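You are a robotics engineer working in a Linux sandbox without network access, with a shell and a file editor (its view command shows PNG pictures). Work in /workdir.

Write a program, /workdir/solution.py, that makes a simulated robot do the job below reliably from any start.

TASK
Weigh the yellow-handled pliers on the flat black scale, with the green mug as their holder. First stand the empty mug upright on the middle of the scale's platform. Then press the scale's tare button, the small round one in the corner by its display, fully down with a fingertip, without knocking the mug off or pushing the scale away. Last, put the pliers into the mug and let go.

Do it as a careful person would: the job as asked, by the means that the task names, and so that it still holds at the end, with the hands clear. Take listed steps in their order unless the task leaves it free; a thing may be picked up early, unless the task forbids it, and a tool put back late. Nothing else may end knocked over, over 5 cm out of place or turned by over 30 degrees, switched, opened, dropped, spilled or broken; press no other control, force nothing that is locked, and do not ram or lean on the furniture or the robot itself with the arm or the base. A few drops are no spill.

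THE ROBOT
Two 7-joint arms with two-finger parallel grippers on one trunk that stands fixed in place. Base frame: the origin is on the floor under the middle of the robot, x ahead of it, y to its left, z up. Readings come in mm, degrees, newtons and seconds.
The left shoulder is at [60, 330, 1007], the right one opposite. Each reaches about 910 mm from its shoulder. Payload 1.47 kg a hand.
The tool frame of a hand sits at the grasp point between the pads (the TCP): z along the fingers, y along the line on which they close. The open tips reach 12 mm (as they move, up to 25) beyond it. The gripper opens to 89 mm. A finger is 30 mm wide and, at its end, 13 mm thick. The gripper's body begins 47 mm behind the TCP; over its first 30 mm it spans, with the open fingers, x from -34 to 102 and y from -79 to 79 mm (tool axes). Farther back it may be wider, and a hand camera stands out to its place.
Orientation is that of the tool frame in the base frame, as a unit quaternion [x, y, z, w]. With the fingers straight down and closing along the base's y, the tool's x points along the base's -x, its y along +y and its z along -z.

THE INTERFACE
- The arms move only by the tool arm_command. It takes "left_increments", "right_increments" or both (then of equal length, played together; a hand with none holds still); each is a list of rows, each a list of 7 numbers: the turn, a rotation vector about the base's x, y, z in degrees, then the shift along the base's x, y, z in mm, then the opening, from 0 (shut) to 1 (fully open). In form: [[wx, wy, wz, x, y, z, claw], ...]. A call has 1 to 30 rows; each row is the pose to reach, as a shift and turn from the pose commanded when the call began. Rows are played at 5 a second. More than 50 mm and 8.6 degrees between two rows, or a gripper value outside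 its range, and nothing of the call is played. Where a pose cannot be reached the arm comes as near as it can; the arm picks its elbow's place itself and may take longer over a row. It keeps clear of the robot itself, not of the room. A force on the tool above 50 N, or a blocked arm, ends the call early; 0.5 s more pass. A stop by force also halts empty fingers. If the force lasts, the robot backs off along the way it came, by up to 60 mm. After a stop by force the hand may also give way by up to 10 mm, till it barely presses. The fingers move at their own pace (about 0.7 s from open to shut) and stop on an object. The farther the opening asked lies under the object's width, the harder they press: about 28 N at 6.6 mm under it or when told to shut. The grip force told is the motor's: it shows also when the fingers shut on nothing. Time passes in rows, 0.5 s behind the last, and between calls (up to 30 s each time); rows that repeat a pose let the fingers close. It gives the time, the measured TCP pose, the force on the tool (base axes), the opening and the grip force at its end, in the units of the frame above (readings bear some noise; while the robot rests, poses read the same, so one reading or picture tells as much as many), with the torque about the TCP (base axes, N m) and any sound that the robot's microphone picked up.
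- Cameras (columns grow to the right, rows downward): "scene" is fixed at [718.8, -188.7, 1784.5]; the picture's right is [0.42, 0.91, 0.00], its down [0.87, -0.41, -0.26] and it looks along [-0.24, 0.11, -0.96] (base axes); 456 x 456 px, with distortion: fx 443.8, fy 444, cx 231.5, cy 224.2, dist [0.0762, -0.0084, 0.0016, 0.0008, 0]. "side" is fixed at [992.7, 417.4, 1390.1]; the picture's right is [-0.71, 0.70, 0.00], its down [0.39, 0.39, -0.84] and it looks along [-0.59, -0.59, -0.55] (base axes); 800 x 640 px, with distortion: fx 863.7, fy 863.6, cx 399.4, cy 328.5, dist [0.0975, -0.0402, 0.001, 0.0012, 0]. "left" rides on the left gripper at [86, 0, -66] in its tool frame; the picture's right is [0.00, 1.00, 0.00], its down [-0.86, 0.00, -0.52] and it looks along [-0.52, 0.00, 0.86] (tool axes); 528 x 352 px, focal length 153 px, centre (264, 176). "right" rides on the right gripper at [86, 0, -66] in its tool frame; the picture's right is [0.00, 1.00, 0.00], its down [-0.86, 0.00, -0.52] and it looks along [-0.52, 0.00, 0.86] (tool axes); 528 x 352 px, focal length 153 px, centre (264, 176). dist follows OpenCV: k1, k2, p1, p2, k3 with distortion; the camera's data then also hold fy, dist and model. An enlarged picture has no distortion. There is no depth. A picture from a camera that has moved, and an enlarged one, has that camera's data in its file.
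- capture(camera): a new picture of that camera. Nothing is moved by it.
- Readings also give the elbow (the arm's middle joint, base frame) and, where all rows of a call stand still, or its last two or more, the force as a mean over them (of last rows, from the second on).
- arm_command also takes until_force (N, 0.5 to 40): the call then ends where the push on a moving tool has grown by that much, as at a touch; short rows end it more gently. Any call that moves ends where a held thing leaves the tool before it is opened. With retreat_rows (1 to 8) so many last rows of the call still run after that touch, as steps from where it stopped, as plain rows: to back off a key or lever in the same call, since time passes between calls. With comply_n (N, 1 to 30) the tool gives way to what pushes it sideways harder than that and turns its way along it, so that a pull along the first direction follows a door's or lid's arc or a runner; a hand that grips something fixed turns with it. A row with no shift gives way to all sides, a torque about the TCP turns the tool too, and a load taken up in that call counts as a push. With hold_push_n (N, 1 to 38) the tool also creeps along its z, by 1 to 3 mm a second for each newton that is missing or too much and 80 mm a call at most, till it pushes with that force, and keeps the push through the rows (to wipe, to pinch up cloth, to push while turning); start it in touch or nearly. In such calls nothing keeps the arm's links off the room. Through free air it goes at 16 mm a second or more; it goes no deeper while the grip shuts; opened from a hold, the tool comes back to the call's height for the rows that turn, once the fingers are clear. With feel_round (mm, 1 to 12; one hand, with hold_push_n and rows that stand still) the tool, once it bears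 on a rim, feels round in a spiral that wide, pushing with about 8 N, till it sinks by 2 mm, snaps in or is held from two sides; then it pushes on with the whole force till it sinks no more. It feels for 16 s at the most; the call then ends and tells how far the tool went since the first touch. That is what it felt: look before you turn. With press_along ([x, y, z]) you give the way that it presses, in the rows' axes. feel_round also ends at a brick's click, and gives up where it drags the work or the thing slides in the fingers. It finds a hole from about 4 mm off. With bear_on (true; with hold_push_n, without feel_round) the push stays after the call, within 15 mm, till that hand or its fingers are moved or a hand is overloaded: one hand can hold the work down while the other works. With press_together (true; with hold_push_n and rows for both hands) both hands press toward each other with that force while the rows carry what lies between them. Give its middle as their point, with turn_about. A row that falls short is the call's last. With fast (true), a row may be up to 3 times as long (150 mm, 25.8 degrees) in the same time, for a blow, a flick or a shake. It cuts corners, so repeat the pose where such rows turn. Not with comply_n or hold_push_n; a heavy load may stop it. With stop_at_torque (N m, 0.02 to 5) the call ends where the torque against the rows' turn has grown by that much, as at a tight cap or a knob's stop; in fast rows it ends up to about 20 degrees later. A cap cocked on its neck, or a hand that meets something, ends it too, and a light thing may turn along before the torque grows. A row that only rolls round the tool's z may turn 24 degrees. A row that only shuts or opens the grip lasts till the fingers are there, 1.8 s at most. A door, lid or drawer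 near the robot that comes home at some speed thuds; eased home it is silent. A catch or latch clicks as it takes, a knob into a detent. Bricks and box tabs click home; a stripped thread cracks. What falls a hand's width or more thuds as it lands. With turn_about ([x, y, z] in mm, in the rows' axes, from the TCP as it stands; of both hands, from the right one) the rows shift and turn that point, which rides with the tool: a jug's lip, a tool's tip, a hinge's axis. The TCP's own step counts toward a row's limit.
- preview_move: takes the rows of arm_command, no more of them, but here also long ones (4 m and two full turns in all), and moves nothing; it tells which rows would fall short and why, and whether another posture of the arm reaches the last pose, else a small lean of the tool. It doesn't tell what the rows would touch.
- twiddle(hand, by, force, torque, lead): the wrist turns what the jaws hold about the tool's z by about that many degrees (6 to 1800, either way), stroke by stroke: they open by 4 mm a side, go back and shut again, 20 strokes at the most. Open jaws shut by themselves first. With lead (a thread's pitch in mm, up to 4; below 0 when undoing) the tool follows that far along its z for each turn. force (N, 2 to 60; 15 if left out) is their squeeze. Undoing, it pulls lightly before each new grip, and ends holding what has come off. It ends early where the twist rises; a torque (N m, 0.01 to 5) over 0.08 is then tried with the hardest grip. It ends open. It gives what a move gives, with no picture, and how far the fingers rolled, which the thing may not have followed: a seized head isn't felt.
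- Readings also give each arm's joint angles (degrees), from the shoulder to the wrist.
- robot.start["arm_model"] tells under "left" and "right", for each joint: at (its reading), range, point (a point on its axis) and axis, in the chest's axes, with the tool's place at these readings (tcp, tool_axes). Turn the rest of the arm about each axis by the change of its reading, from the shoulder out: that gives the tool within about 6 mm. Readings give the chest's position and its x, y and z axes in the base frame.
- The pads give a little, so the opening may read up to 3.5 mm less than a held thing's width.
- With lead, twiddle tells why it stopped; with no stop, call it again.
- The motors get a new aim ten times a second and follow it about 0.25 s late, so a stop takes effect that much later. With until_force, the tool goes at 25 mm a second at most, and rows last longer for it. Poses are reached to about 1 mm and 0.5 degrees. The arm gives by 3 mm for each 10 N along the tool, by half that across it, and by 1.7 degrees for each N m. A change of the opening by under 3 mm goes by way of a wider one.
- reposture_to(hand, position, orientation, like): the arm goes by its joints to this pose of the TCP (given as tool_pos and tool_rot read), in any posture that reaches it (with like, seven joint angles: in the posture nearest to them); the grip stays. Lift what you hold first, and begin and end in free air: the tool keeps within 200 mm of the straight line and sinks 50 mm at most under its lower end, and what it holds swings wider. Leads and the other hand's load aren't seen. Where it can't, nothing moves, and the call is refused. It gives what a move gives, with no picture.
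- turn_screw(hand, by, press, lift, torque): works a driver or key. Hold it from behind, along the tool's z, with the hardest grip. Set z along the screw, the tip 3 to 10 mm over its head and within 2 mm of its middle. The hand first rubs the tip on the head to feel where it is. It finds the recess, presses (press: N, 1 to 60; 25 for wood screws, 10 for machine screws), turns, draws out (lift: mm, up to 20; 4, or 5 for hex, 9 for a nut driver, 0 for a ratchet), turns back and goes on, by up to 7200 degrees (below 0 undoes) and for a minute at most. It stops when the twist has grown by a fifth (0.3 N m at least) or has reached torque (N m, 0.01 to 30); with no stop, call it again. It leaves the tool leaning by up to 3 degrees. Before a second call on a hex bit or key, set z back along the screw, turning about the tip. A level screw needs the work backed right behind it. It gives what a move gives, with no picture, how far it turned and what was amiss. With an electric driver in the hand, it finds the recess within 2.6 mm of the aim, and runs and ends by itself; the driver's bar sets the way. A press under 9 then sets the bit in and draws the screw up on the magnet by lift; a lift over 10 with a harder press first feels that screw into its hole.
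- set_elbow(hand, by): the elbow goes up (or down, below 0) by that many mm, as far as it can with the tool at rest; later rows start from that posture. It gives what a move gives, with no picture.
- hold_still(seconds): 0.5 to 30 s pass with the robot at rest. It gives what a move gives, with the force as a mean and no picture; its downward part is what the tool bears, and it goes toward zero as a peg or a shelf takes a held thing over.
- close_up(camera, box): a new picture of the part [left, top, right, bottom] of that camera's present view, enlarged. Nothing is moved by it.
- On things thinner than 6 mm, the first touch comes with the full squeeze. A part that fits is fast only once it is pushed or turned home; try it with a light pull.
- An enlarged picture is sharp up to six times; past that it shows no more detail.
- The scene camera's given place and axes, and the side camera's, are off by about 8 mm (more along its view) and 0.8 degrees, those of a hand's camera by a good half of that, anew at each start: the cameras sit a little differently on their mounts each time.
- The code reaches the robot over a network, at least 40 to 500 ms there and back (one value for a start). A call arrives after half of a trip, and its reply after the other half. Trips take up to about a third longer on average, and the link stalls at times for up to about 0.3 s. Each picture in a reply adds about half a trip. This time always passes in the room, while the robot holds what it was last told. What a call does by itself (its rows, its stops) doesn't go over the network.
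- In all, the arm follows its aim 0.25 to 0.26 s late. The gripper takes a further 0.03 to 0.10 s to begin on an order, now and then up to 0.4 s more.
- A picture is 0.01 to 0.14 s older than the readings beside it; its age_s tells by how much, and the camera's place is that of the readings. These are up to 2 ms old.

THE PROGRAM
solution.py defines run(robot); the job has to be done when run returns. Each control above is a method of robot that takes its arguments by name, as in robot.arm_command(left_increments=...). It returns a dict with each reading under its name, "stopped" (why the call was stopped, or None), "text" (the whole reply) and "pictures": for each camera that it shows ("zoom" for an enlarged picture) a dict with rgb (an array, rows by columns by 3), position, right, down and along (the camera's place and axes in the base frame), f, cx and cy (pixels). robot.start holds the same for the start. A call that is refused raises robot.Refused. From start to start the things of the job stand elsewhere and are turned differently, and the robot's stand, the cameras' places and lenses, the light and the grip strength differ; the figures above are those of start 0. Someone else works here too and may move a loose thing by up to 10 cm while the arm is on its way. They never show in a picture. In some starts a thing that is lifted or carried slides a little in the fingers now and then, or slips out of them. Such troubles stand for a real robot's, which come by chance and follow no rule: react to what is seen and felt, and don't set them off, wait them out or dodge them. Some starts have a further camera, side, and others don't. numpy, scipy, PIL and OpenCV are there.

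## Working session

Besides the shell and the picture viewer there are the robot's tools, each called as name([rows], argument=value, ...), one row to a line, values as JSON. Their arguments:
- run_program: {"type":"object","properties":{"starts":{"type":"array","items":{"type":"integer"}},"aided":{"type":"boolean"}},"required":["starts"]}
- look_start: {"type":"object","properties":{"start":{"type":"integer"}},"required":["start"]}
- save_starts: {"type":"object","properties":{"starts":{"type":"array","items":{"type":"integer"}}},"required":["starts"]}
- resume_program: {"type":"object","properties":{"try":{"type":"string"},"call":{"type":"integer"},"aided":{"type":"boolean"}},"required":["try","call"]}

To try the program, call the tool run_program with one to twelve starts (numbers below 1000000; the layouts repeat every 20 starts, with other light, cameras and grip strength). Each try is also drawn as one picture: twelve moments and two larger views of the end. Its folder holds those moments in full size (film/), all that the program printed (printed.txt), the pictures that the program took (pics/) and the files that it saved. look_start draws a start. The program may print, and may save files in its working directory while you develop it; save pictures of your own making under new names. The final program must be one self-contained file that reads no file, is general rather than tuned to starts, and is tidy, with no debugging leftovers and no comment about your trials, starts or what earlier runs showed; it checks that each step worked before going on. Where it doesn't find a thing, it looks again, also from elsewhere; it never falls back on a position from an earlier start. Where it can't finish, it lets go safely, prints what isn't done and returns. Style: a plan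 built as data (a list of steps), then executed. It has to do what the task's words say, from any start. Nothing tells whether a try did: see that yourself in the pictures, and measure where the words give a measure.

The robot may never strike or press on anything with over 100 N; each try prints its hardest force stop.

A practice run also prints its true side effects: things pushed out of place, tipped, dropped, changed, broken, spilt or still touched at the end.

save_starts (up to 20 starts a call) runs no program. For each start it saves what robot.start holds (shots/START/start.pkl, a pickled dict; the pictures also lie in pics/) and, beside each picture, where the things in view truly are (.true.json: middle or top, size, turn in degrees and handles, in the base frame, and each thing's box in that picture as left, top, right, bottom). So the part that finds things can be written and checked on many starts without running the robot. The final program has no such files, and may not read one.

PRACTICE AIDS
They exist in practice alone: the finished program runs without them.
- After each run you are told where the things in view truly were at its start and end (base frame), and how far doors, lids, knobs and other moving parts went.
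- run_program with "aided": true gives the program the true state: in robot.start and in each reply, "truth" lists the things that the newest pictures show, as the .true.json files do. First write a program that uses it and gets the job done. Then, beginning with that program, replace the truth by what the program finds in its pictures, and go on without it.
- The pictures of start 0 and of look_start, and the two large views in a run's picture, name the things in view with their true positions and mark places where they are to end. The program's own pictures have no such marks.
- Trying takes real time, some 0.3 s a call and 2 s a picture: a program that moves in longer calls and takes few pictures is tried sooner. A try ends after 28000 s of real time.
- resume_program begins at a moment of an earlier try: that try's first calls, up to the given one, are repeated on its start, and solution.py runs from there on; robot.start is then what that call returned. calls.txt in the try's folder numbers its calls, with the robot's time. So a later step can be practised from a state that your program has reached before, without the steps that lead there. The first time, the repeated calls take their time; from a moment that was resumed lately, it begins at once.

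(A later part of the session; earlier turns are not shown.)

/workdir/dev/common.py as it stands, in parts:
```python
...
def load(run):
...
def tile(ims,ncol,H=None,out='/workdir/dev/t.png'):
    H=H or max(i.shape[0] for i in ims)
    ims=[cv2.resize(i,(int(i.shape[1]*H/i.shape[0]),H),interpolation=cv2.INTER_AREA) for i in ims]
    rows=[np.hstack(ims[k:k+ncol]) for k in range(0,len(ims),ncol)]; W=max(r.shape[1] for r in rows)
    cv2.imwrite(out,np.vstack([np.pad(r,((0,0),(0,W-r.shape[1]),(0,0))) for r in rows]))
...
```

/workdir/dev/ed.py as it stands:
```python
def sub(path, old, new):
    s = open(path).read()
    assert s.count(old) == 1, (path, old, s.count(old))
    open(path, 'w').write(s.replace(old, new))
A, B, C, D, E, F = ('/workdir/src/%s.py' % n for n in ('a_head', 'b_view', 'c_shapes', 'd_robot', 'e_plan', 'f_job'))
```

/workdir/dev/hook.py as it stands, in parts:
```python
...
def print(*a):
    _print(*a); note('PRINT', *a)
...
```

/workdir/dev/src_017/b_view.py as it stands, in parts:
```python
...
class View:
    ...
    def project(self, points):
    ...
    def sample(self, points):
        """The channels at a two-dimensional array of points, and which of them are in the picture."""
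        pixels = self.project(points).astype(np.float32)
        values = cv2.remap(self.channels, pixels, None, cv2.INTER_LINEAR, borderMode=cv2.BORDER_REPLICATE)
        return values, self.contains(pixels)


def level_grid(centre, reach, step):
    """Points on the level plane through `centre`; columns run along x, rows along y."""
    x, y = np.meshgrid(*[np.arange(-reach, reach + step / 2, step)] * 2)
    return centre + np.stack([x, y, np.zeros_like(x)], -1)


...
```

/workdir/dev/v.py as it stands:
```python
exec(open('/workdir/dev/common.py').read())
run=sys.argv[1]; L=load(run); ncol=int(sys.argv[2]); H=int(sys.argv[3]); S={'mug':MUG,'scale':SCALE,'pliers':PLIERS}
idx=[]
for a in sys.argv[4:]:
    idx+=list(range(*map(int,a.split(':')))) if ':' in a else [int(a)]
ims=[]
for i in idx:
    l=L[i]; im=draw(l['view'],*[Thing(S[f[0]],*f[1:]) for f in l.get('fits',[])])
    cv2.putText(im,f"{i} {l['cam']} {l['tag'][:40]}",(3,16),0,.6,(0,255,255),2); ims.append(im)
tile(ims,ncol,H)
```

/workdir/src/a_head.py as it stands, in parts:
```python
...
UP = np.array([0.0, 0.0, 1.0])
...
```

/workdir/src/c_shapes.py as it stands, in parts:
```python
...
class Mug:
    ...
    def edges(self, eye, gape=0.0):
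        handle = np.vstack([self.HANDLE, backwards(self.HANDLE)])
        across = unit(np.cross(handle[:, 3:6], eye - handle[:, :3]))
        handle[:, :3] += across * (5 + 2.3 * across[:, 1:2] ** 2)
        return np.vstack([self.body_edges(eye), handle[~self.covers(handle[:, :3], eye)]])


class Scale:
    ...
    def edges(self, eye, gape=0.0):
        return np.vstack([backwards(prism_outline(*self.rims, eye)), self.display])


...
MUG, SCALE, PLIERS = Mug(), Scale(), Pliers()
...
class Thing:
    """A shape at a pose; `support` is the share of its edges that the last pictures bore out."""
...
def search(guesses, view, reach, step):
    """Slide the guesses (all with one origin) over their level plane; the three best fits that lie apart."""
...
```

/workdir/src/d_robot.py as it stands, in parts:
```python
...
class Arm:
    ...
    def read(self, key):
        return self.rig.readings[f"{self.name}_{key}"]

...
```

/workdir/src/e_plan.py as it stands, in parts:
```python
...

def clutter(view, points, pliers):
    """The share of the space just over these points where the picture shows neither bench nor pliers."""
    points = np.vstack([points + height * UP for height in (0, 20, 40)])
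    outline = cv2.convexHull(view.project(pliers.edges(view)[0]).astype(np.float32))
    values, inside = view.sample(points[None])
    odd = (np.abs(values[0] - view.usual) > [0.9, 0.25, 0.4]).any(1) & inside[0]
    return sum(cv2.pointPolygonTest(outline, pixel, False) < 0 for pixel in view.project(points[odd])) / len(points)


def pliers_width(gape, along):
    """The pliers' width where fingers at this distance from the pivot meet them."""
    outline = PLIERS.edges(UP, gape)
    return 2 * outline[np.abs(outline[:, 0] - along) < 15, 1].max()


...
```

View /workdir/runs/021_start2018/film.png

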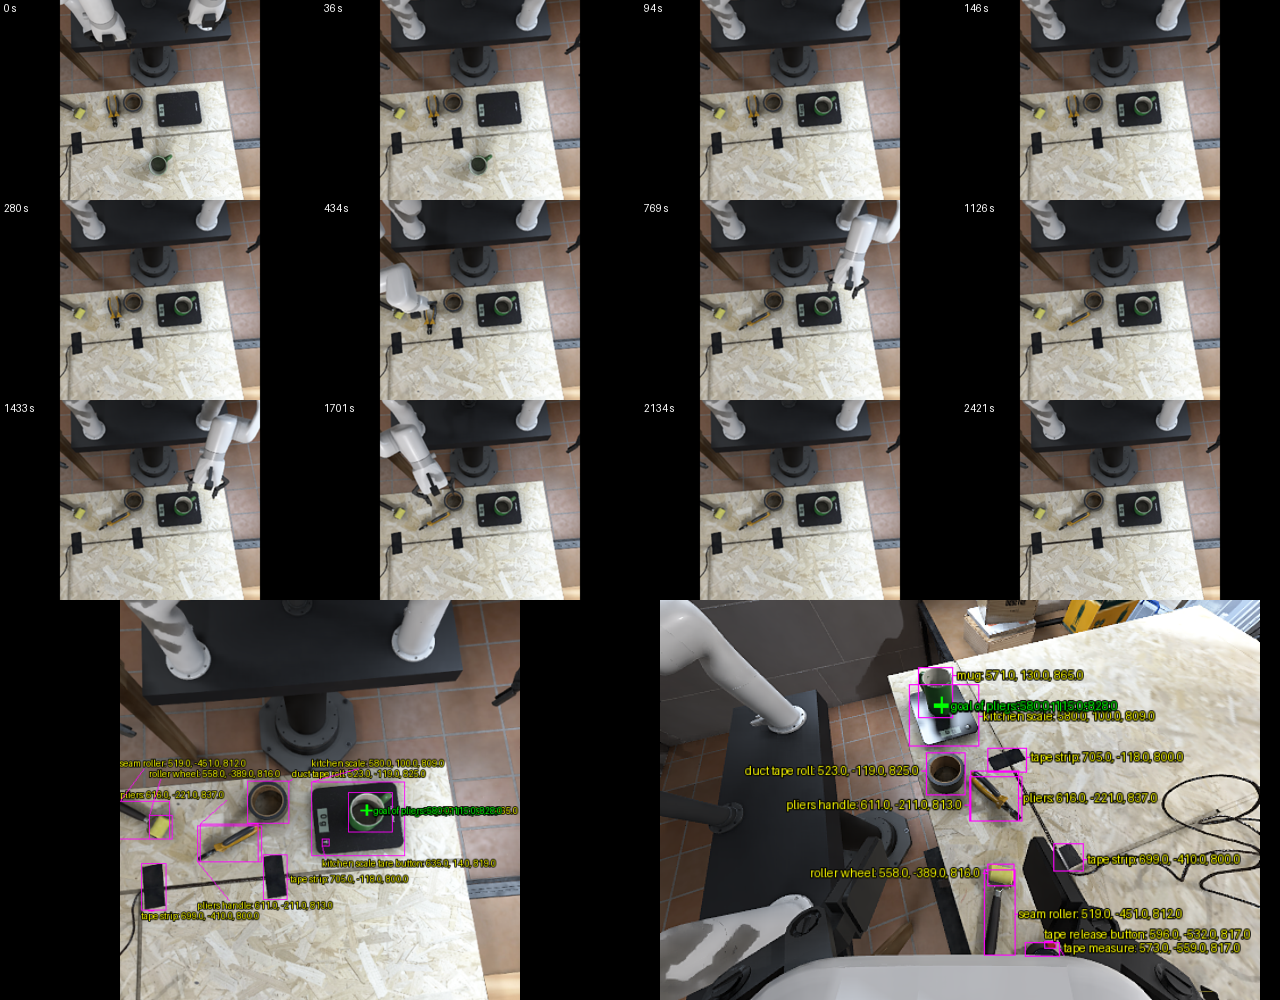

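```bash
cd /workdir; cat > dev/holds.py <<'E'
import re,glob,sys
for d in sorted(glob.glob('runs/*/trace.txt')):
    run=d.split('/')[1]
    if not any(run.startswith(p) for p in sys.argv[1:]): continue
    out=[];cur=None
    for l in open(d):
        m=re.match(r'\s+([\d.]+) (\w) (\S+) \[([^\]]*)\].*gap ([\d.]+) ([\d.]+)',l)
        if m:
            t=float(m[1]);tag=m[3]
            if tag.endswith('lift/grip'): cur=dict(t=t,what=tag[5:8],f=m[6],seat=[],gap=float(m[5]));continue
            if cur:
                if float(m[6])<8 and 'let_go' not in tag: out.append('%s LOST@%.0fs(%s)'%(cur['what'],t-cur['t'],tag.split('/')[0][:5]));cur=None
                elif 'let_go' in tag: out.append('%s %s %s'%(cur['what'],'ok' if 'clear' not in tag else 'PUT',','.join(cur['seat'])));cur=None
        elif l.startswith('SEAT') and cur:
            m=re.search(r'shift \[([^\]]*)\] turn \[([^\]]*)\]',l)
            import numpy as np
            s,tn=(np.linalg.norm([float(x) for x in g.split()]) for g in m.groups())
            cur['seat'].append('%.0f/%.0f'%(s,tn))
    print(run,' | '.join(out))
E
python3 dev/holds.py 014 018 020 021
```

```text
014_start100 mug ok 3/2,1/2,1/2 | pli ok 4/2,5/3
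014_start101 mug ok 2/2,4/1,0/1 | pli ok 2/1,5/4
014_start102 mug ok 3/3,0/0,1/2 | pli ok 4/8,3/7
014_start103 mug ok 2/2,0/0,6/2,1/1 | pli ok 13/10,6/3
014_start104 mug ok 2/3,1/0,8/4,0/0 | pli ok 7/7,4/5
014_start105 mug ok 2/2,3/3,1/2 | pli LOST@3s(pick_) | pli ok 4/3,6/4
014_start106 mug ok 2/5,0/1,1/3 | pli LOST@3s(pick_) | pli ok 5/6,6/5
014_start107 mug ok 0/4,0/0,0/1 | pli ok 5/6,6/4
014_start108 mug ok 2/4,0/2,1/1 | pli ok 5/2,5/3
014_start109 mug ok 3/4,0/1,1/2 | pli ok 4/7,5/4
014_start110 mug ok 2/3,0/4,1/3 | pli ok 4/3,6/4
014_start111 mug ok 1/2,0/0,1/2 | pli ok 3/4,4/4
018_start515 mug ok 2/3,5/3,0/2 | pli LOST@3s(pick_) | pli ok 3/6,4/6
020_start2000 mug ok 3/6,1/7 | pli ok 4/2,1/1
020_start2001 mug ok 2/3,1/3 | pli ok 7/5,3/10
020_start2002 mug ok 2/5,3/5 | pli ok 2/3,10/6
020_start2003 mug ok 1/1,1/2 | pli LOST@3s(pick_) | pli ok 8/7,5/3
020_start2004 mug ok 3/3,2/2 | pli ok 5/6,3/10
020_start2005 mug LOST@2s(pick_) | mug ok 2/3,0/2 | pli ok 6/3,4/5
020_start2006 mug ok 2/3,1/2 | pli ok 5/1,7/4
020_start2007 mug ok 2/3,1/1,0/0 | pli ok 4/7,5/8
020_start2008 mug ok 1/3,1/4 | pli ok 4/2,5/4
020_start2009 mug ok 3/3,3/2 | pli ok 3/8,3/7
020_start2010 mug PUT 2/3 | pli ok 4/2,5/3
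020_start2011 mug ok 3/2,0/1 | pli ok 4/3,5/4
021_start2012 mug ok 2/4,2/3,1/0 | pli ok 4/3,5/5
021_start2013 mug ok 4/2,1/1 | pli ok 5/3,6/5
021_start2014 mug ok 2/6,1/5 | pli ok 5/6,3/6
021_start2015 mug ok 2/7,1/2 | pli LOST@7s(carry) | pli ok 2/1,9/6
021_start2016 mug ok 2/3,2/3 | pli ok 11/9,6/6
021_start2017 mug ok 2/3,1/4 | pli ok 5/2,4/4
021_start2018 mug ok 2/3,1/1 | pli LOST@3s(pick_) | pli LOST@8s(carry) | pli LOST@3s(pick_) | pli LOST@8s(carry)
021_start2019 mug ok 2/5,1/3 | pli ok 4/2,5/4
021_start2035 mug ok 1/4,1/1 | pli ok 3/7,3/7
021_start2046 mug LOST@10s(carry) | mug LOST@2s(pick_) | mug ok 2/6,1/5,0/1 | pli ok 4/3,9/8
021_start2047 mug ok 2/2,1/1 | pli ok 4/8,8/2
021_start2055 mug ok 3/6,1/2 | pli ok 5/5,5/6
```

```bash
cd /workdir; grep -n "SEE 1[2-5][0-9] " runs/021_start2018/trace.txt | cut -c1-150 | head -12; python3 dev/v.py 021_start2018 3 420 121:133
```

```text
180:SEE 127 ['s', 'l', 'r'] pliers [ 631.1 -247.8  817.5] yaw 116 tilt 30 gape 13 s 0.65 0:0.32/0 -40:0.35/39 -25:0.52/25 -12:0.75/30 12:0.76/30 25:0.
184:SEE 131 ['r'] pliers [ 631.  -248.   817.5] yaw 116 tilt 30 gape 12 s 0.78
186:SEE 132 ['r'] pliers [ 631.5 -248.   817.5] yaw 116 tilt 30 gape 13 s 0.73
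188:SEE 133 ['r'] pliers [ 631.6 -248.2  817.5] yaw 116 tilt 30 gape 12 s 0.72
190:SEE 134 ['r'] pliers [ 632.  -244.8  817.5] yaw 110 tilt 30 gape 25 s 0.71
199:SEE 135 ['s', 'l', 'r'] NONE pliers 0:0.15/0 -40:0.16/43 -25:0.17/23 -12:0.19/11 12:0.20/18 25:0.15/22 40:0.19/49
200:SEE 141 ['s', 'l', 'r'] NONE pliers 0:0.20/0 -40:0.18/45 -25:0.17/18 -12:0.19/10 12:0.20/15 25:0.17/30 40:0.15/41
201:SEE 144 ['s', 'l', 'r'] NONE pliers 0:0.20/0 -40:0.17/43 -25:0.18/26 -12:0.16/11 12:0.21/16 25:0.17/36 40:0.16/40
202:SEE 147 ['s', 'l', 'r'] NONE pliers 0:0.21/0 -40:0.18/40 -25:0.18/25 -12:0.16/8 12:0.20/16 25:0.20/34 40:0.19/47
203:SEE 150 ['s', 'l', 'r'] NONE pliers 0:0.11/0 0:0.10/0 -40:0.10/33 -25:0.11/15 -12:0.11/7 12:0.11/17 25:0.14/33 40:0.12/50
205:SEE 156 ['s', 'l', 'r'] NONE pliers 0:0.19/0 -40:0.13/42 -25:0.17/31 -12:0.21/26 12:0.18/42 25:0.20/38 40:0.12/47
206:SEE 159 ['s', 'l', 'r'] NONE pliers 0:0.18/0 -40:0.19/34 -25:0.17/30 -12:0.21/26 12:0.17/14 25:0.19/36 40:0.14/55
```

View /workdir/dev/t.png

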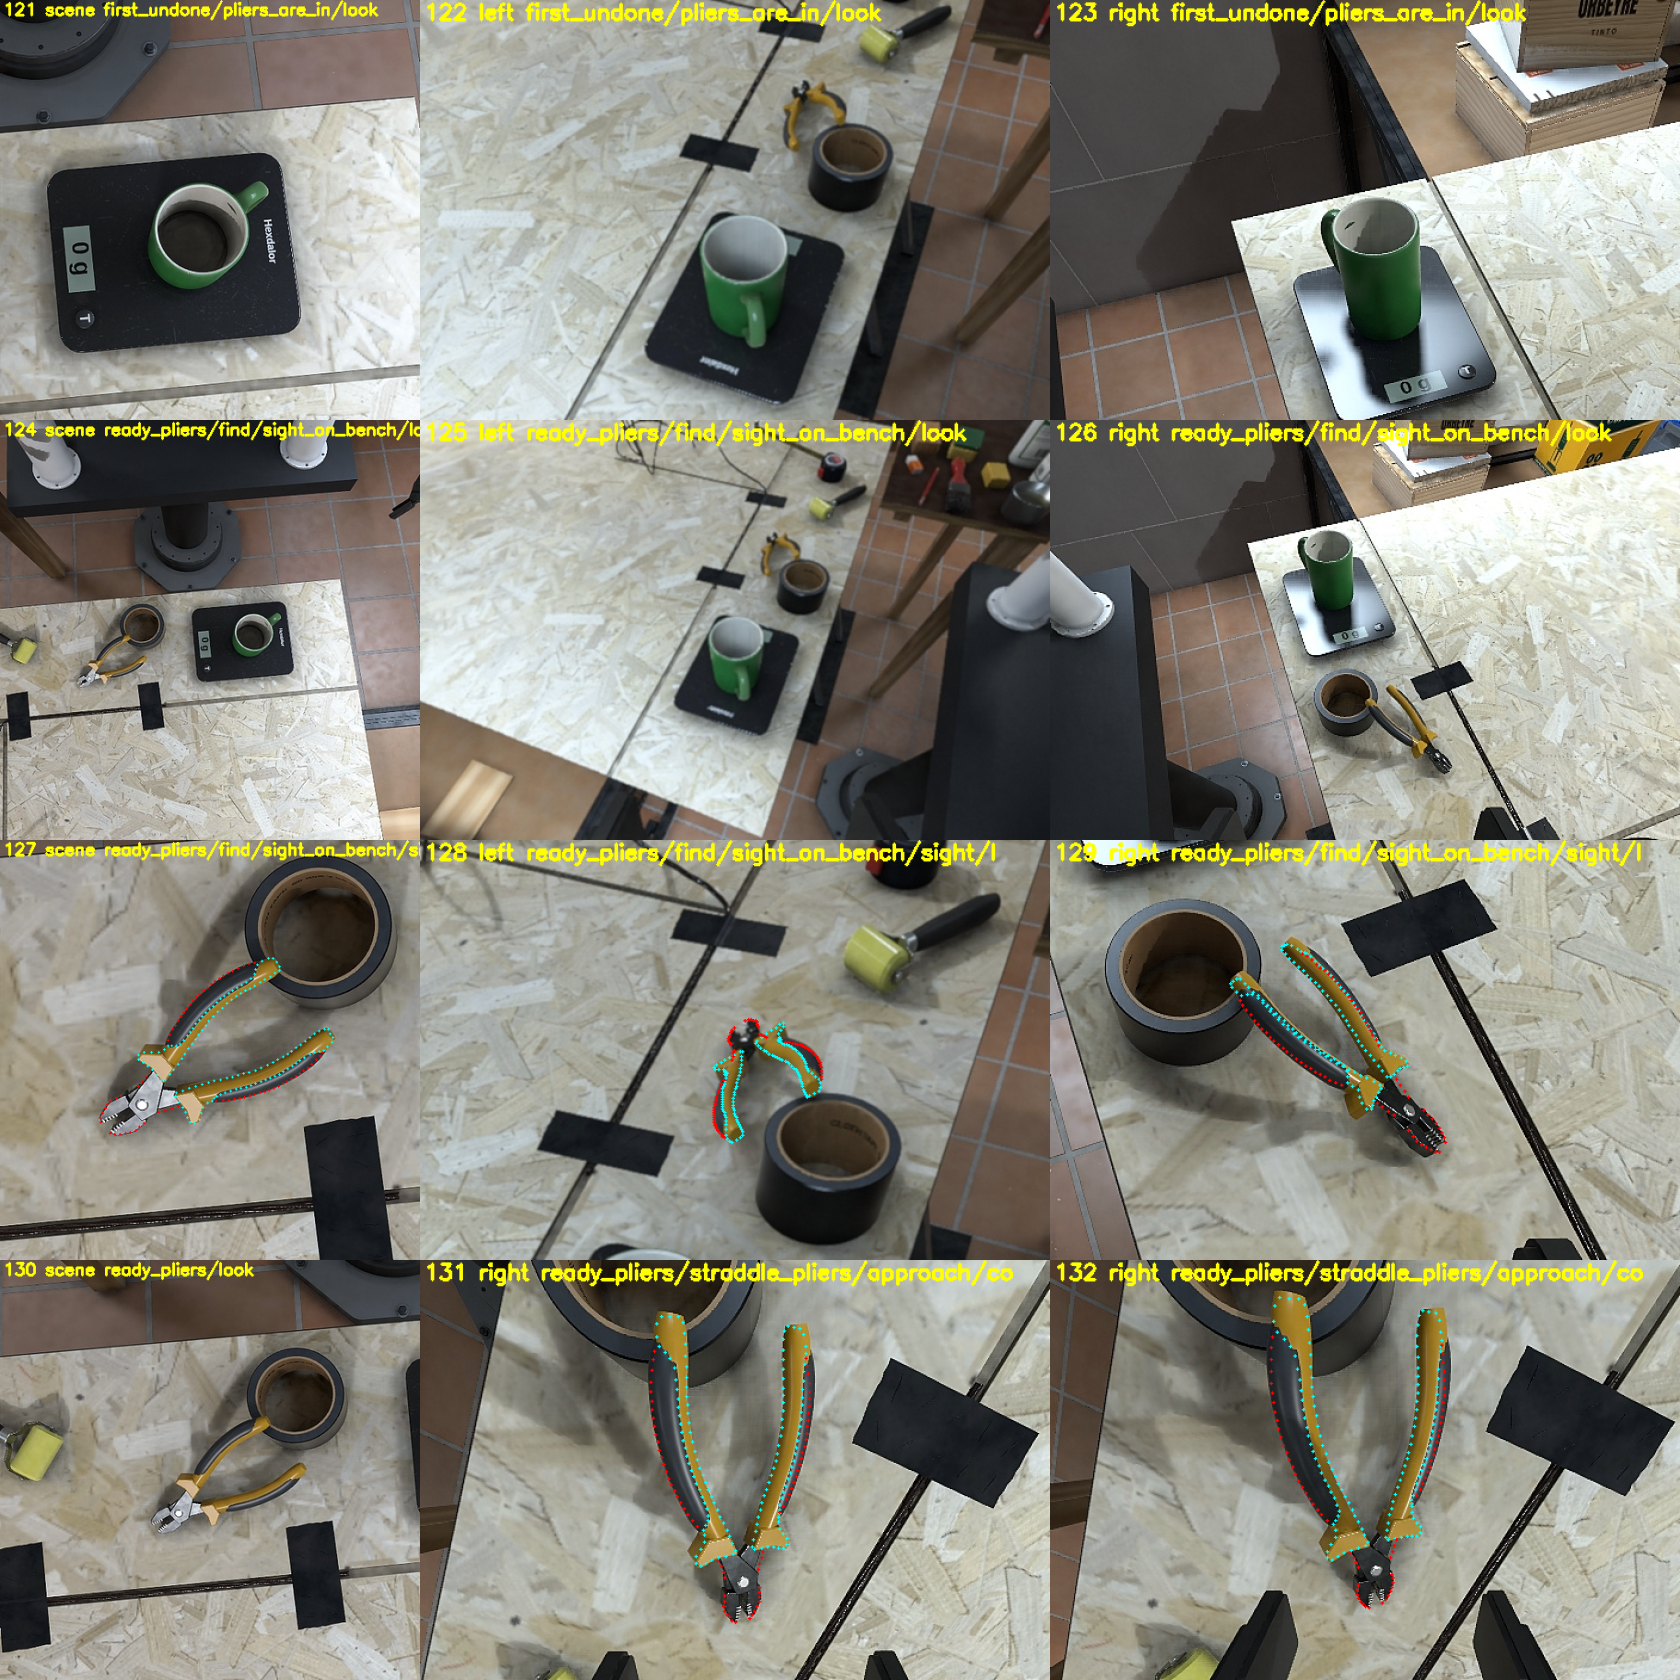

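```bash
cd /workdir; cat dev/common.py; cat dev/slide.py; cat dev/sab.py; cat src/a_head.py; grep -n "^1[0-9][0-9] " runs/021_start2018/calls.txt | head -0; awk '$2>500 && $2<640' runs/021_start2018/calls.txt | grep -v close_up | tr '\n' ';'; sed -n 180,199p runs/021_start2018/trace.txt | sed -E 's/ q \[[^]]*\]//; s/ E \[[^]]*\]//; s/ +/ /g' | cut -c1-160
```

```text
import sys,pickle,glob,os,time,json
exec(''.join(open(f).read() for f in sorted(glob.glob('/workdir/src/[a-z]_*.py'))))
np.set_printoptions(precision=1,suppress=True,linewidth=200)
Z=np.zeros(6)
def load(run):
    L=pickle.load(open(f'/workdir/runs/{run}/log.pkl','rb')); f=f'/workdir/runs/{run}/cal.pkl'
    f=f'/workdir/dev/cal_{run}.pkl'
    for l in L:
        if l['pic']['rgb'].ndim<3: l['pic']['rgb']=cv2.imdecode(l['pic']['rgb'],1)
    if 'errors' in L[-1]: err,h=L[-1]['errors'],L[-1]['bench']
    elif os.path.exists(f): err,h=pickle.load(open(f,'rb'))
    else:
        T=L[0]['truth']; mid=(np.array(T['mug']['centre'])+T['pliers']['centre']+T['kitchen scale pan']['top'])/3; mid[2]=800
        t=time.time(); V=[View(l['cam'],l['pic'],Z) for l in L if l['tag']=='cal' and l['cam']!='side' and l['pic']['f']!=L[0]['pic']['f'] and l['pic']['f']>153]
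        pairs=match_texture(V,mid,350); err,h,mis=adjust_cameras(pairs,800); print(run,len(V),len(pairs),'h %.2f'%h,'mis %.2f'%mis,time.time()-t)
        pickle.dump((err,h),open(f,'wb'))
    for l in L:
        if l['cam']!='side': l['view']=View(l['cam'],l['pic'],err[l['cam']])
    return L
def plane(view,o,u,v,hu,hv,res,grid=10):
    U,V=np.meshgrid(np.arange(-hu,hu,res),-np.arange(-hv,hv,res))
    P=np.array(o)+U[...,None]*u+V[...,None]*v
    im=cv2.remap(view.rgb,view.project(P).astype('f4'),None,cv2.INTER_CUBIC)[:,:,::-1].copy()
    if grid:
        k=int(round(grid/res)); im[int(round(hv/res))%k::k,::5]=(255,0,255); im[::5,int(round(hu/res))%k::k]=(255,0,255)
        im[int(round(hv/res)),::2]=(0,0,255); im[::2,int(round(hu/res))]=(0,0,255)
    return im
def true_thing(T,name):
    if name=='mug':
        t=T['mug']; c=np.array(t['centre']); a=t['yaw']; c=c-18.7*heading(a); c[2]=t['foot_top_z'][1]; return Thing(MUG,c,turn(a*UP))
    if name=='scale':
        t=T['kitchen scale pan']; R=turn(t['yaw']*UP); return Thing(SCALE,np.array(t['top'])-R@Scale.PLATFORM,R)
    t=T['pliers']; a=t['yaw']; c=np.array(t['centre'])-51.2*heading(a)-9.1*heading(a+90); c[2]=t['foot_top_z'][0]+8.5; return Thing(PLIERS,c,turn(a*UP))
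def draw(view,*things,k=1):
    im=cv2.resize(view.rgb[:,:,::-1],None,fx=k,fy=k,interpolation=cv2.INTER_CUBIC).copy()
    for th in things:
        P,_,ch=th.edges(view)
        for u,c in zip((view.project(P)+.5)*k-.5,ch): cv2.circle(im,(int(round(u[0])),int(round(u[1]))),1,[(0,0,255),(255,0,255),(255,255,0)][c],-1)
    return im
def tile(ims,ncol,H=None,out='/workdir/dev/t.png'):
    H=H or max(i.shape[0] for i in ims)
    ims=[cv2.resize(i,(int(i.shape[1]*H/i.shape[0]),H),interpolation=cv2.INTER_AREA) for i in ims]
    rows=[np.hstack(ims[k:k+ncol]) for k in range(0,len(ims),ncol)]; W=max(r.shape[1] for r in rows)
    cv2.imwrite(out,np.vstack([np.pad(r,((0,0),(0,W-r.shape[1]),(0,0))) for r in rows]))
def diff(f,t): return '%5.1f %5.1f %5.1f a%6.1f g%4.1f s%.2f'%(*(f.origin-t.origin),wrap(f.yaw-t.yaw),f.gape,f.support)
exec(open('/workdir/dev/common.py').read())
ims=[]
class A(Arm):
    def __init__(s,name): s.name=name; s.side=1 if name=='left' else -1; s.shoulder=np.array([60,330*s.side,1007.])
ARMS=[A('left'),A('right')]
for run in sys.argv[1:]:
    L=load(run)
    seen=[]
    for l in L:
        if l['cam']=='scene' and 'pliers' in l['tag'] and 'find' in l['tag'] and l['fits'] and l['fits'][-1][0]=='pliers':
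            n,o,R,g,s=l['fits'][-1]; p=Thing(PLIERS,o,R,g)
            if any(p.distance(q)<4 for q in seen): continue
            seen.append(p); v=l['view']; t=time.time()
            opts=list(pliers_slides(ARMS,p,v)); sh,=best_of(opts,'x')
            cl=[]
            for along in PLIERS.HOLDS+PLIERS.SQUEEZES:
                gap=min(pliers_width(g,along)+14,89)
                cl.append(clutter(v,p.point([(along + x, side * (gap / 2 + y), 0) for x in range(-18, 19, 4) for y in range(2, 23, 4) for side in (1, -1)]),p))
            print(run,o,'g%.0f'%g,'slide',sh,'%.3f -> %.3f'%(-opts[0][0],-max(x[0] for x in opts)),' '.join('%.2f'%c for c in cl),'%.1fs'%(time.time()-t))
            ims.append(draw(v,p,replace(p,origin=p.origin+sh)))
tile(ims,7,260)

# ================================================================ SABOTAGE
RNG = np.random.default_rng()
SAB = dict(mug=None, pliers=RNG.choice([0, 0, 1, 3, 3]), frac=RNG.uniform(0.15, 1), leg=0)
_move = Arm.move
def _Move(self, pose, pace=30.0, guard=None):
    job, st, at = JOBS[-1], _stack(), None
    path = np.linspace(self.aim, pose, 60)
    if 'carry_mug' in st and SAB['mug']:
        for p in path:
            out = np.abs(job.things[SCALE].local(carried(job.held, p).point((0, 0, -95))))[:2] - SCALE.HALF_SIZE
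            if out.max() < SAB['mug']: at = p; _print('SAB mug %.0f' % SAB['mug']); SAB['mug'] = None; break
    if 'carry_pliers' in st and SAB['pliers'] is not None and (np.abs(pose - self.aim).max() > 20):
        SAB['leg'] += 1 + (SAB['leg'] == 2)
        if SAB['leg'] > SAB['pliers']:
            if SAB['pliers'] == 0:
                roll = TRUTH['duct tape roll']['centre']
                at = min(path, key=lambda p: level_distance(carried(job.held, p).point((20, 0, 0)), roll))
                at = shifted(at, np.r_[(np.array(roll) - carried(job.held, at).point((RNG.uniform(-10, 110), 0, 0)))[:2] * RNG.uniform(0.3, 0.8), 0])
            else: at = path[int(59 * SAB['frac'])]
            _print('SAB pliers', SAB['pliers'], '%.2f' % SAB['frac']); SAB['pliers'] = None
    if at is None: return _move(self, pose, pace, guard)
    _move(self, at, pace, guard)
    keep = self.opening
    self.grip(min(89, self.read('finger_gap') + 9)); self.rig.call('hold_still', seconds=1); self.opening = min(keep, 0.3)
    self.rig.readings.update({'stopped': 'sabotage', self.name + '_finger_force': 0})
    return False
Arm.move = _Move
"""Weigh the pliers: mug onto the scale, press tare, pliers into the mug.

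The cameras are adjusted to each other on the bench's grain, and things are found by fitting their outlines
to the pictures. PLAN, near the end of the file, lists the steps, each with the check of its goal.

Lengths are in mm, angles in degrees and forces in N, in the robot's base frame.
"""
import itertools
from contextlib import suppress
from dataclasses import dataclass, replace
from functools import cached_property

import cv2
import numpy as np
from scipy.optimize import least_squares
from scipy.spatial.transform import Rotation


class Trouble(Exception):
    """An attempt at a step went wrong; the step may be tried again."""


# ---------------------------------------------------------------- geometry

UP = np.array([0.0, 0.0, 1.0])


def sin(angle):
    return np.sin(np.radians(angle))


def cos(angle):
    return np.cos(np.radians(angle))


def heading(angle):
    """The level unit vector (or vectors) at this bearing."""
    return np.stack([cos(angle), sin(angle), np.zeros(np.shape(angle))], -1)


def bearing(vector):
    return np.degrees(np.arctan2(vector[1], vector[0]))


def wrap(angle, about=0.0):
    """The same direction, within half a turn of `about`."""
    return (angle - about + 180) % 360 - 180 + about


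def level_distance(a, b):
    return np.hypot(a[0] - b[0], a[1] - b[1])


def unit(vectors):
    return vectors / (np.linalg.norm(vectors, axis=-1, keepdims=True) + 1e-9)


def turn(rotation_vector):
    return Rotation.from_rotvec(rotation_vector, degrees=True).as_matrix()

228 502.1 s arm_command;229 503.9 s hold_still;230 507.6 s arm_command;231 509.2 s arm_command;232 511.2 s arm_command;233 512.7 s arm_command;234 514.8 s reposture_to;248 549.4 s arm_command;249 551.9 s reposture_to;250 553.6 s arm_command;252 557.7 s arm_command;254 561.5 s arm_command;256 564.5 s arm_command;258 567.5 s arm_command;259 569.2 s hold_still;260 571.2 s arm_command;261 572.8 s arm_command;262 574.9 s arm_command;263 576.9 s arm_command;264 578.2 s arm_command;265 580.6 s reposture_to;SEE 127 ['s', 'l', 'r'] pliers [ 631.1 -247.8 817.5] yaw 116 tilt 30 gape 13 s 0.65 0:0.32/0 -40:0.35/39 -25:0.52/25 -12:0.75/30 12:0.76/30 25:0.57/28 40:0.34/3
 549.4 r ready_pliers/straddle_pliers/grip [ 479.6 -347.2 1114.3 70.8 51.9] F [0.3, 0.1, -0.2] gap 74.1 0.1 
 551.9 r ready_pliers/straddle_pliers/approach/swing [ 640.2 -249.3 1033.9 116.1 12.2] F [0.1, 0.1, 0.3] gap 74.1 0.1 
 553.6 r ready_pliers/straddle_pliers/approach/go [ 641.3 -249.5 942.9 116.1 12.2] F [-0.9, 0.4, -0.1] gap 74.1 0.1 
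SEE 131 ['r'] pliers [ 631. -248. 817.5] yaw 116 tilt 30 gape 12 s 0.78
 557.7 r ready_pliers/straddle_pliers/approach/go [ 636.3 -239.6 899.6 116.1 12.2] F [-0.6, 0.5, 0.1] gap 74.1 0.0 
SEE 132 ['r'] pliers [ 631.5 -248. 817.5] yaw 116 tilt 30 gape 13 s 0.73
 561.5 r ready_pliers/straddle_pliers/approach/go [ 633. -233.9 863.5 116.1 12.2] F [0.5, 0.1, 1.1] gap 74.1 0.0 
SEE 133 ['r'] pliers [ 631.6 -248.2 817.5] yaw 116 tilt 30 gape 12 s 0.72
 564.5 r ready_pliers/straddle_pliers/approach/go [ 630.9 -228.8 835. 116.1 12.2] F [0.0, -0.7, -0.3] gap 74.1 0.2 
SEE 134 ['r'] pliers [ 632. -244.8 817.5] yaw 110 tilt 30 gape 25 s 0.71
 567.5 r ready_pliers/grip [ 629.9 -228.9 834.5 116. 12.5] F [0.9, 0.5, 0.4] gap 17.3 27.8 stopped in row 1 (right hand): the held thing left the tool; the comm
 still [([-0.04, 0.02, -0.09], [0.01, -0.01, 0.02]), ([0.66, 0.62, 0.87], [0.08, -0.05, -0.09])]
 571.2 r ready_pliers [ 630.9 -254.4 834.7 116.1 12. ] F [-0.9, -0.7, -1.8] gap 17.3 27.6 
 572.8 r ready_pliers/grip [ 630.5 -254.1 835.2 116.1 12.2] F [-0.2, 0.5, 0.0] gap 74.6 0.2 
 574.9 r ready_pliers/clear_hand [ 636.9 -266.6 902.3 116.1 12.2] F [-0.4, 0.5, -0.1] gap 74.6 0.0 
 576.9 r ready_pliers/clear_hand [ 635.7 -265.2 1030.9 116.1 12.2] F [-1.0, -0.7, 0.1] gap 74.6 0.2 
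 578.2 r ready_pliers/clear_hand/grip [ 635.7 -264.8 1030.2 116.1 12.2] F [-0.3, 0.0, 0.4] gap 89.2 0.1 
 580.6 r ready_pliers/clear_hand/swing [ 479.4 -346.6 1114.4 70.4 52. ] F [0.5, -0.6, 0.0] gap 89.2 0.1 
SEE 135 ['s', 'l', 'r'] NONE pliers 0:0.15/0 -40:0.16/43 -25:0.17/23 -12:0.19/11 12:0.20/18 25:0.15/22 40:0.19/49
```

```bash
cd /workdir; cp -r src dev/src_020; cat > dev/clut.py <<'E'
exec(open('/workdir/dev/common.py').read())
def votes(views, points, pliers):
    out=[]
    for view in views:
        values, inside = view.sample(points)
        odd = (np.abs(values - view.usual) > [0.9, 0.25, 0.4]).any(-1)
        out.append(odd | ~inside)
    return np.array(out)
ims=[]
for run in sys.argv[1:]:
    L=load(run)
    k=[i for i,l in enumerate(L) if l['tag']=='ready_pliers/find/sight_on_bench/look'][0]
    V=[l['view'] for l in L[k:k+3]]
    n,o,R,g,s=[l for l in L[k:] if l['fits']][0]['fits'][-1]; p=Thing(PLIERS,o,R,g)
    G=level_grid(p.middle,260,2)
    vs=np.array([votes(V,G+h*UP,p) for h in (0,20,40)])
    top=cv2.remap(V[0].rgb,V[0].project(G).astype('f4'),None,cv2.INTER_LINEAR)[:,:,::-1]
    g=lambda a:np.repeat((255*a).astype('u1')[...,None],3,-1)
    ims+=[top,(255*vs[1].transpose(1,2,0)).astype('u1'),g((vs.mean(1)**3).mean(0))]
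tile(ims,6,261)
E
python3 dev/clut.py 021_start2015 021_start2018 021_start2035 021_start2013 020_start2000 020_start2003 020_start2006 020_start2011 021_start2016 021_start2055
```

```text
(no output)
```

View /workdir/dev/t.png

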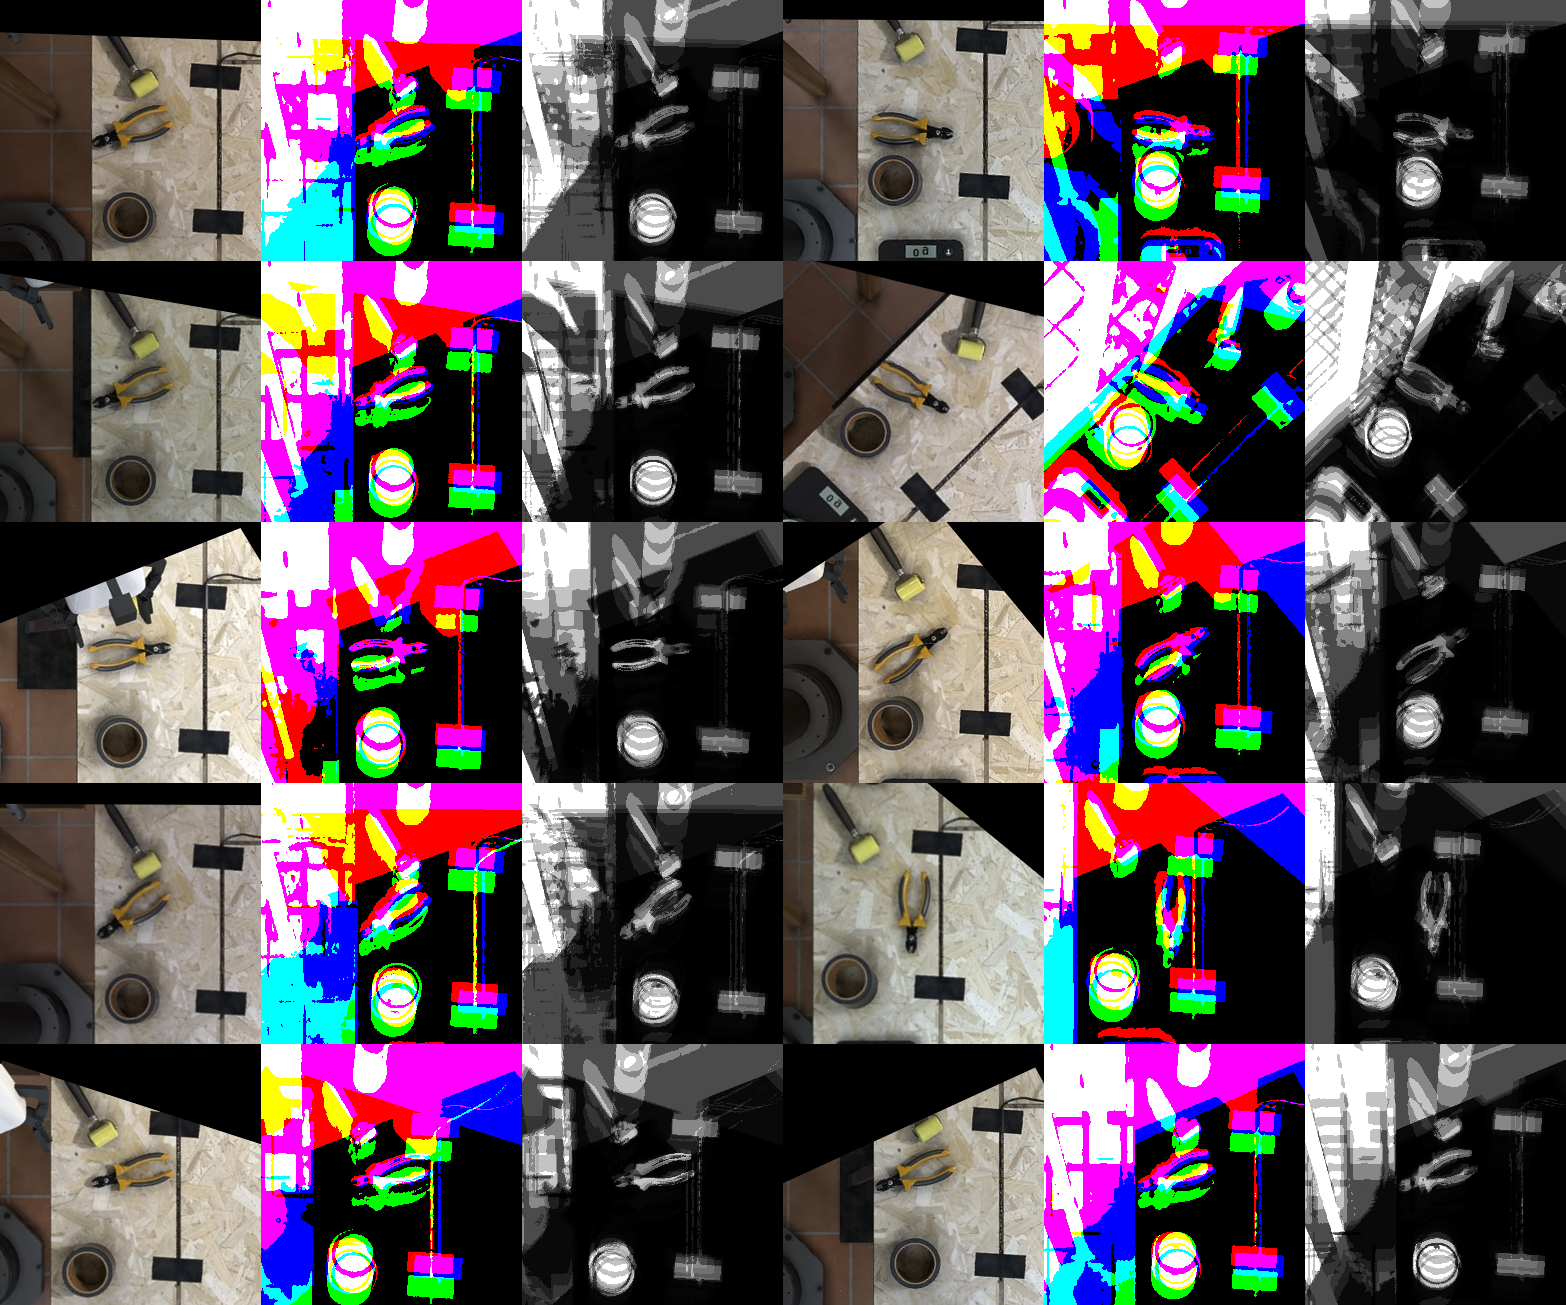

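```bash
cd /workdir; python3 - <<'E'
exec(open('/workdir/dev/ed.py').read())
s=open(E).read()
a=s.index('def clutter(view, points, pliers):'); b=s.index('def pliers_width')
s=s[:a]+'''class Clutter:
    """A map of the bench around the pliers: near 1 where the views agree that something else is there."""

    REACH, STEP = 320, 4

    def __init__(self, views, pliers):
        grid = level_grid(pliers.middle, self.REACH, self.STEP)
        self.corner, self.map = grid[0, 0], 0
        for height in (0, 20, 40):
            odd, seen = np.sum([self.oddities(view, grid + height * UP, pliers) for view in views], axis=0) + 1e-6
            self.map += (odd / seen) ** 3 / 3

    @staticmethod
    def oddities(view, points, pliers):
        """At which points the view shows neither bench nor pliers, and which points it shows at all."""
        values, inside = view.sample(points)
        bench = np.median(view.sample(level_grid(pliers.middle, 150, 5))[0], axis=(0, 1))
        outline = cv2.convexHull(view.project(pliers.edges(view)[0]).astype(np.int32))
        mask = cv2.fillConvexPoly(np.zeros(view.rgb.shape[:2], np.uint8), outline, 1)
        masked = cv2.remap(mask, view.project(points).astype(np.float32), None, cv2.INTER_NEAREST) > 0
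        return (np.abs(values - bench) > [0.9, 0.25, 0.4]).any(-1) & inside & ~masked, inside

    def at(self, points):
        """The mean of the map under these points."""
        cells = np.rint((np.reshape(points, (-1, 3)) - self.corner) / self.STEP).astype(int).clip(0, len(self.map) - 1)
        return self.map[cells[:, 1], cells[:, 0]].mean()


'''+s[b:]
open(E,'w').write(s)
E
cat > dev/clut.py <<'E'
exec(open('/workdir/dev/common.py').read())
ims=[]
for run in sys.argv[1:]:
    L=load(run)
    k=[i for i,l in enumerate(L) if l['tag']=='ready_pliers/find/sight_on_bench/look'][0]
    V=[l['view'] for l in L[k:k+3]]
    n,o,R,g,s=[l for l in L[k:] if l['fits']][0]['fits'][-1]; p=Thing(PLIERS,o,R,g)
    G=level_grid(p.middle,320,4); t=time.time(); c=Clutter(V,p); t=time.time()-t
    top=cv2.remap(V[0].rgb,V[0].project(G).astype('f4'),None,cv2.INTER_LINEAR)[:,:,::-1]
    g=lambda a:np.repeat((255*a**.7).astype('u1')[...,None],3,-1)
    ims+=[cv2.resize(i,None,fx=2,fy=2) for i in (top,g(c.map))]
print(t);tile(ims,6,260)
E
python3 dev/clut.py 021_start2015 021_start2018 021_start2035 021_start2013 020_start2000 020_start2003 020_start2006 020_start2011 021_start2016 021_start2055 021_start2012 021_start2014
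```

```text
0.08585786819458008
```

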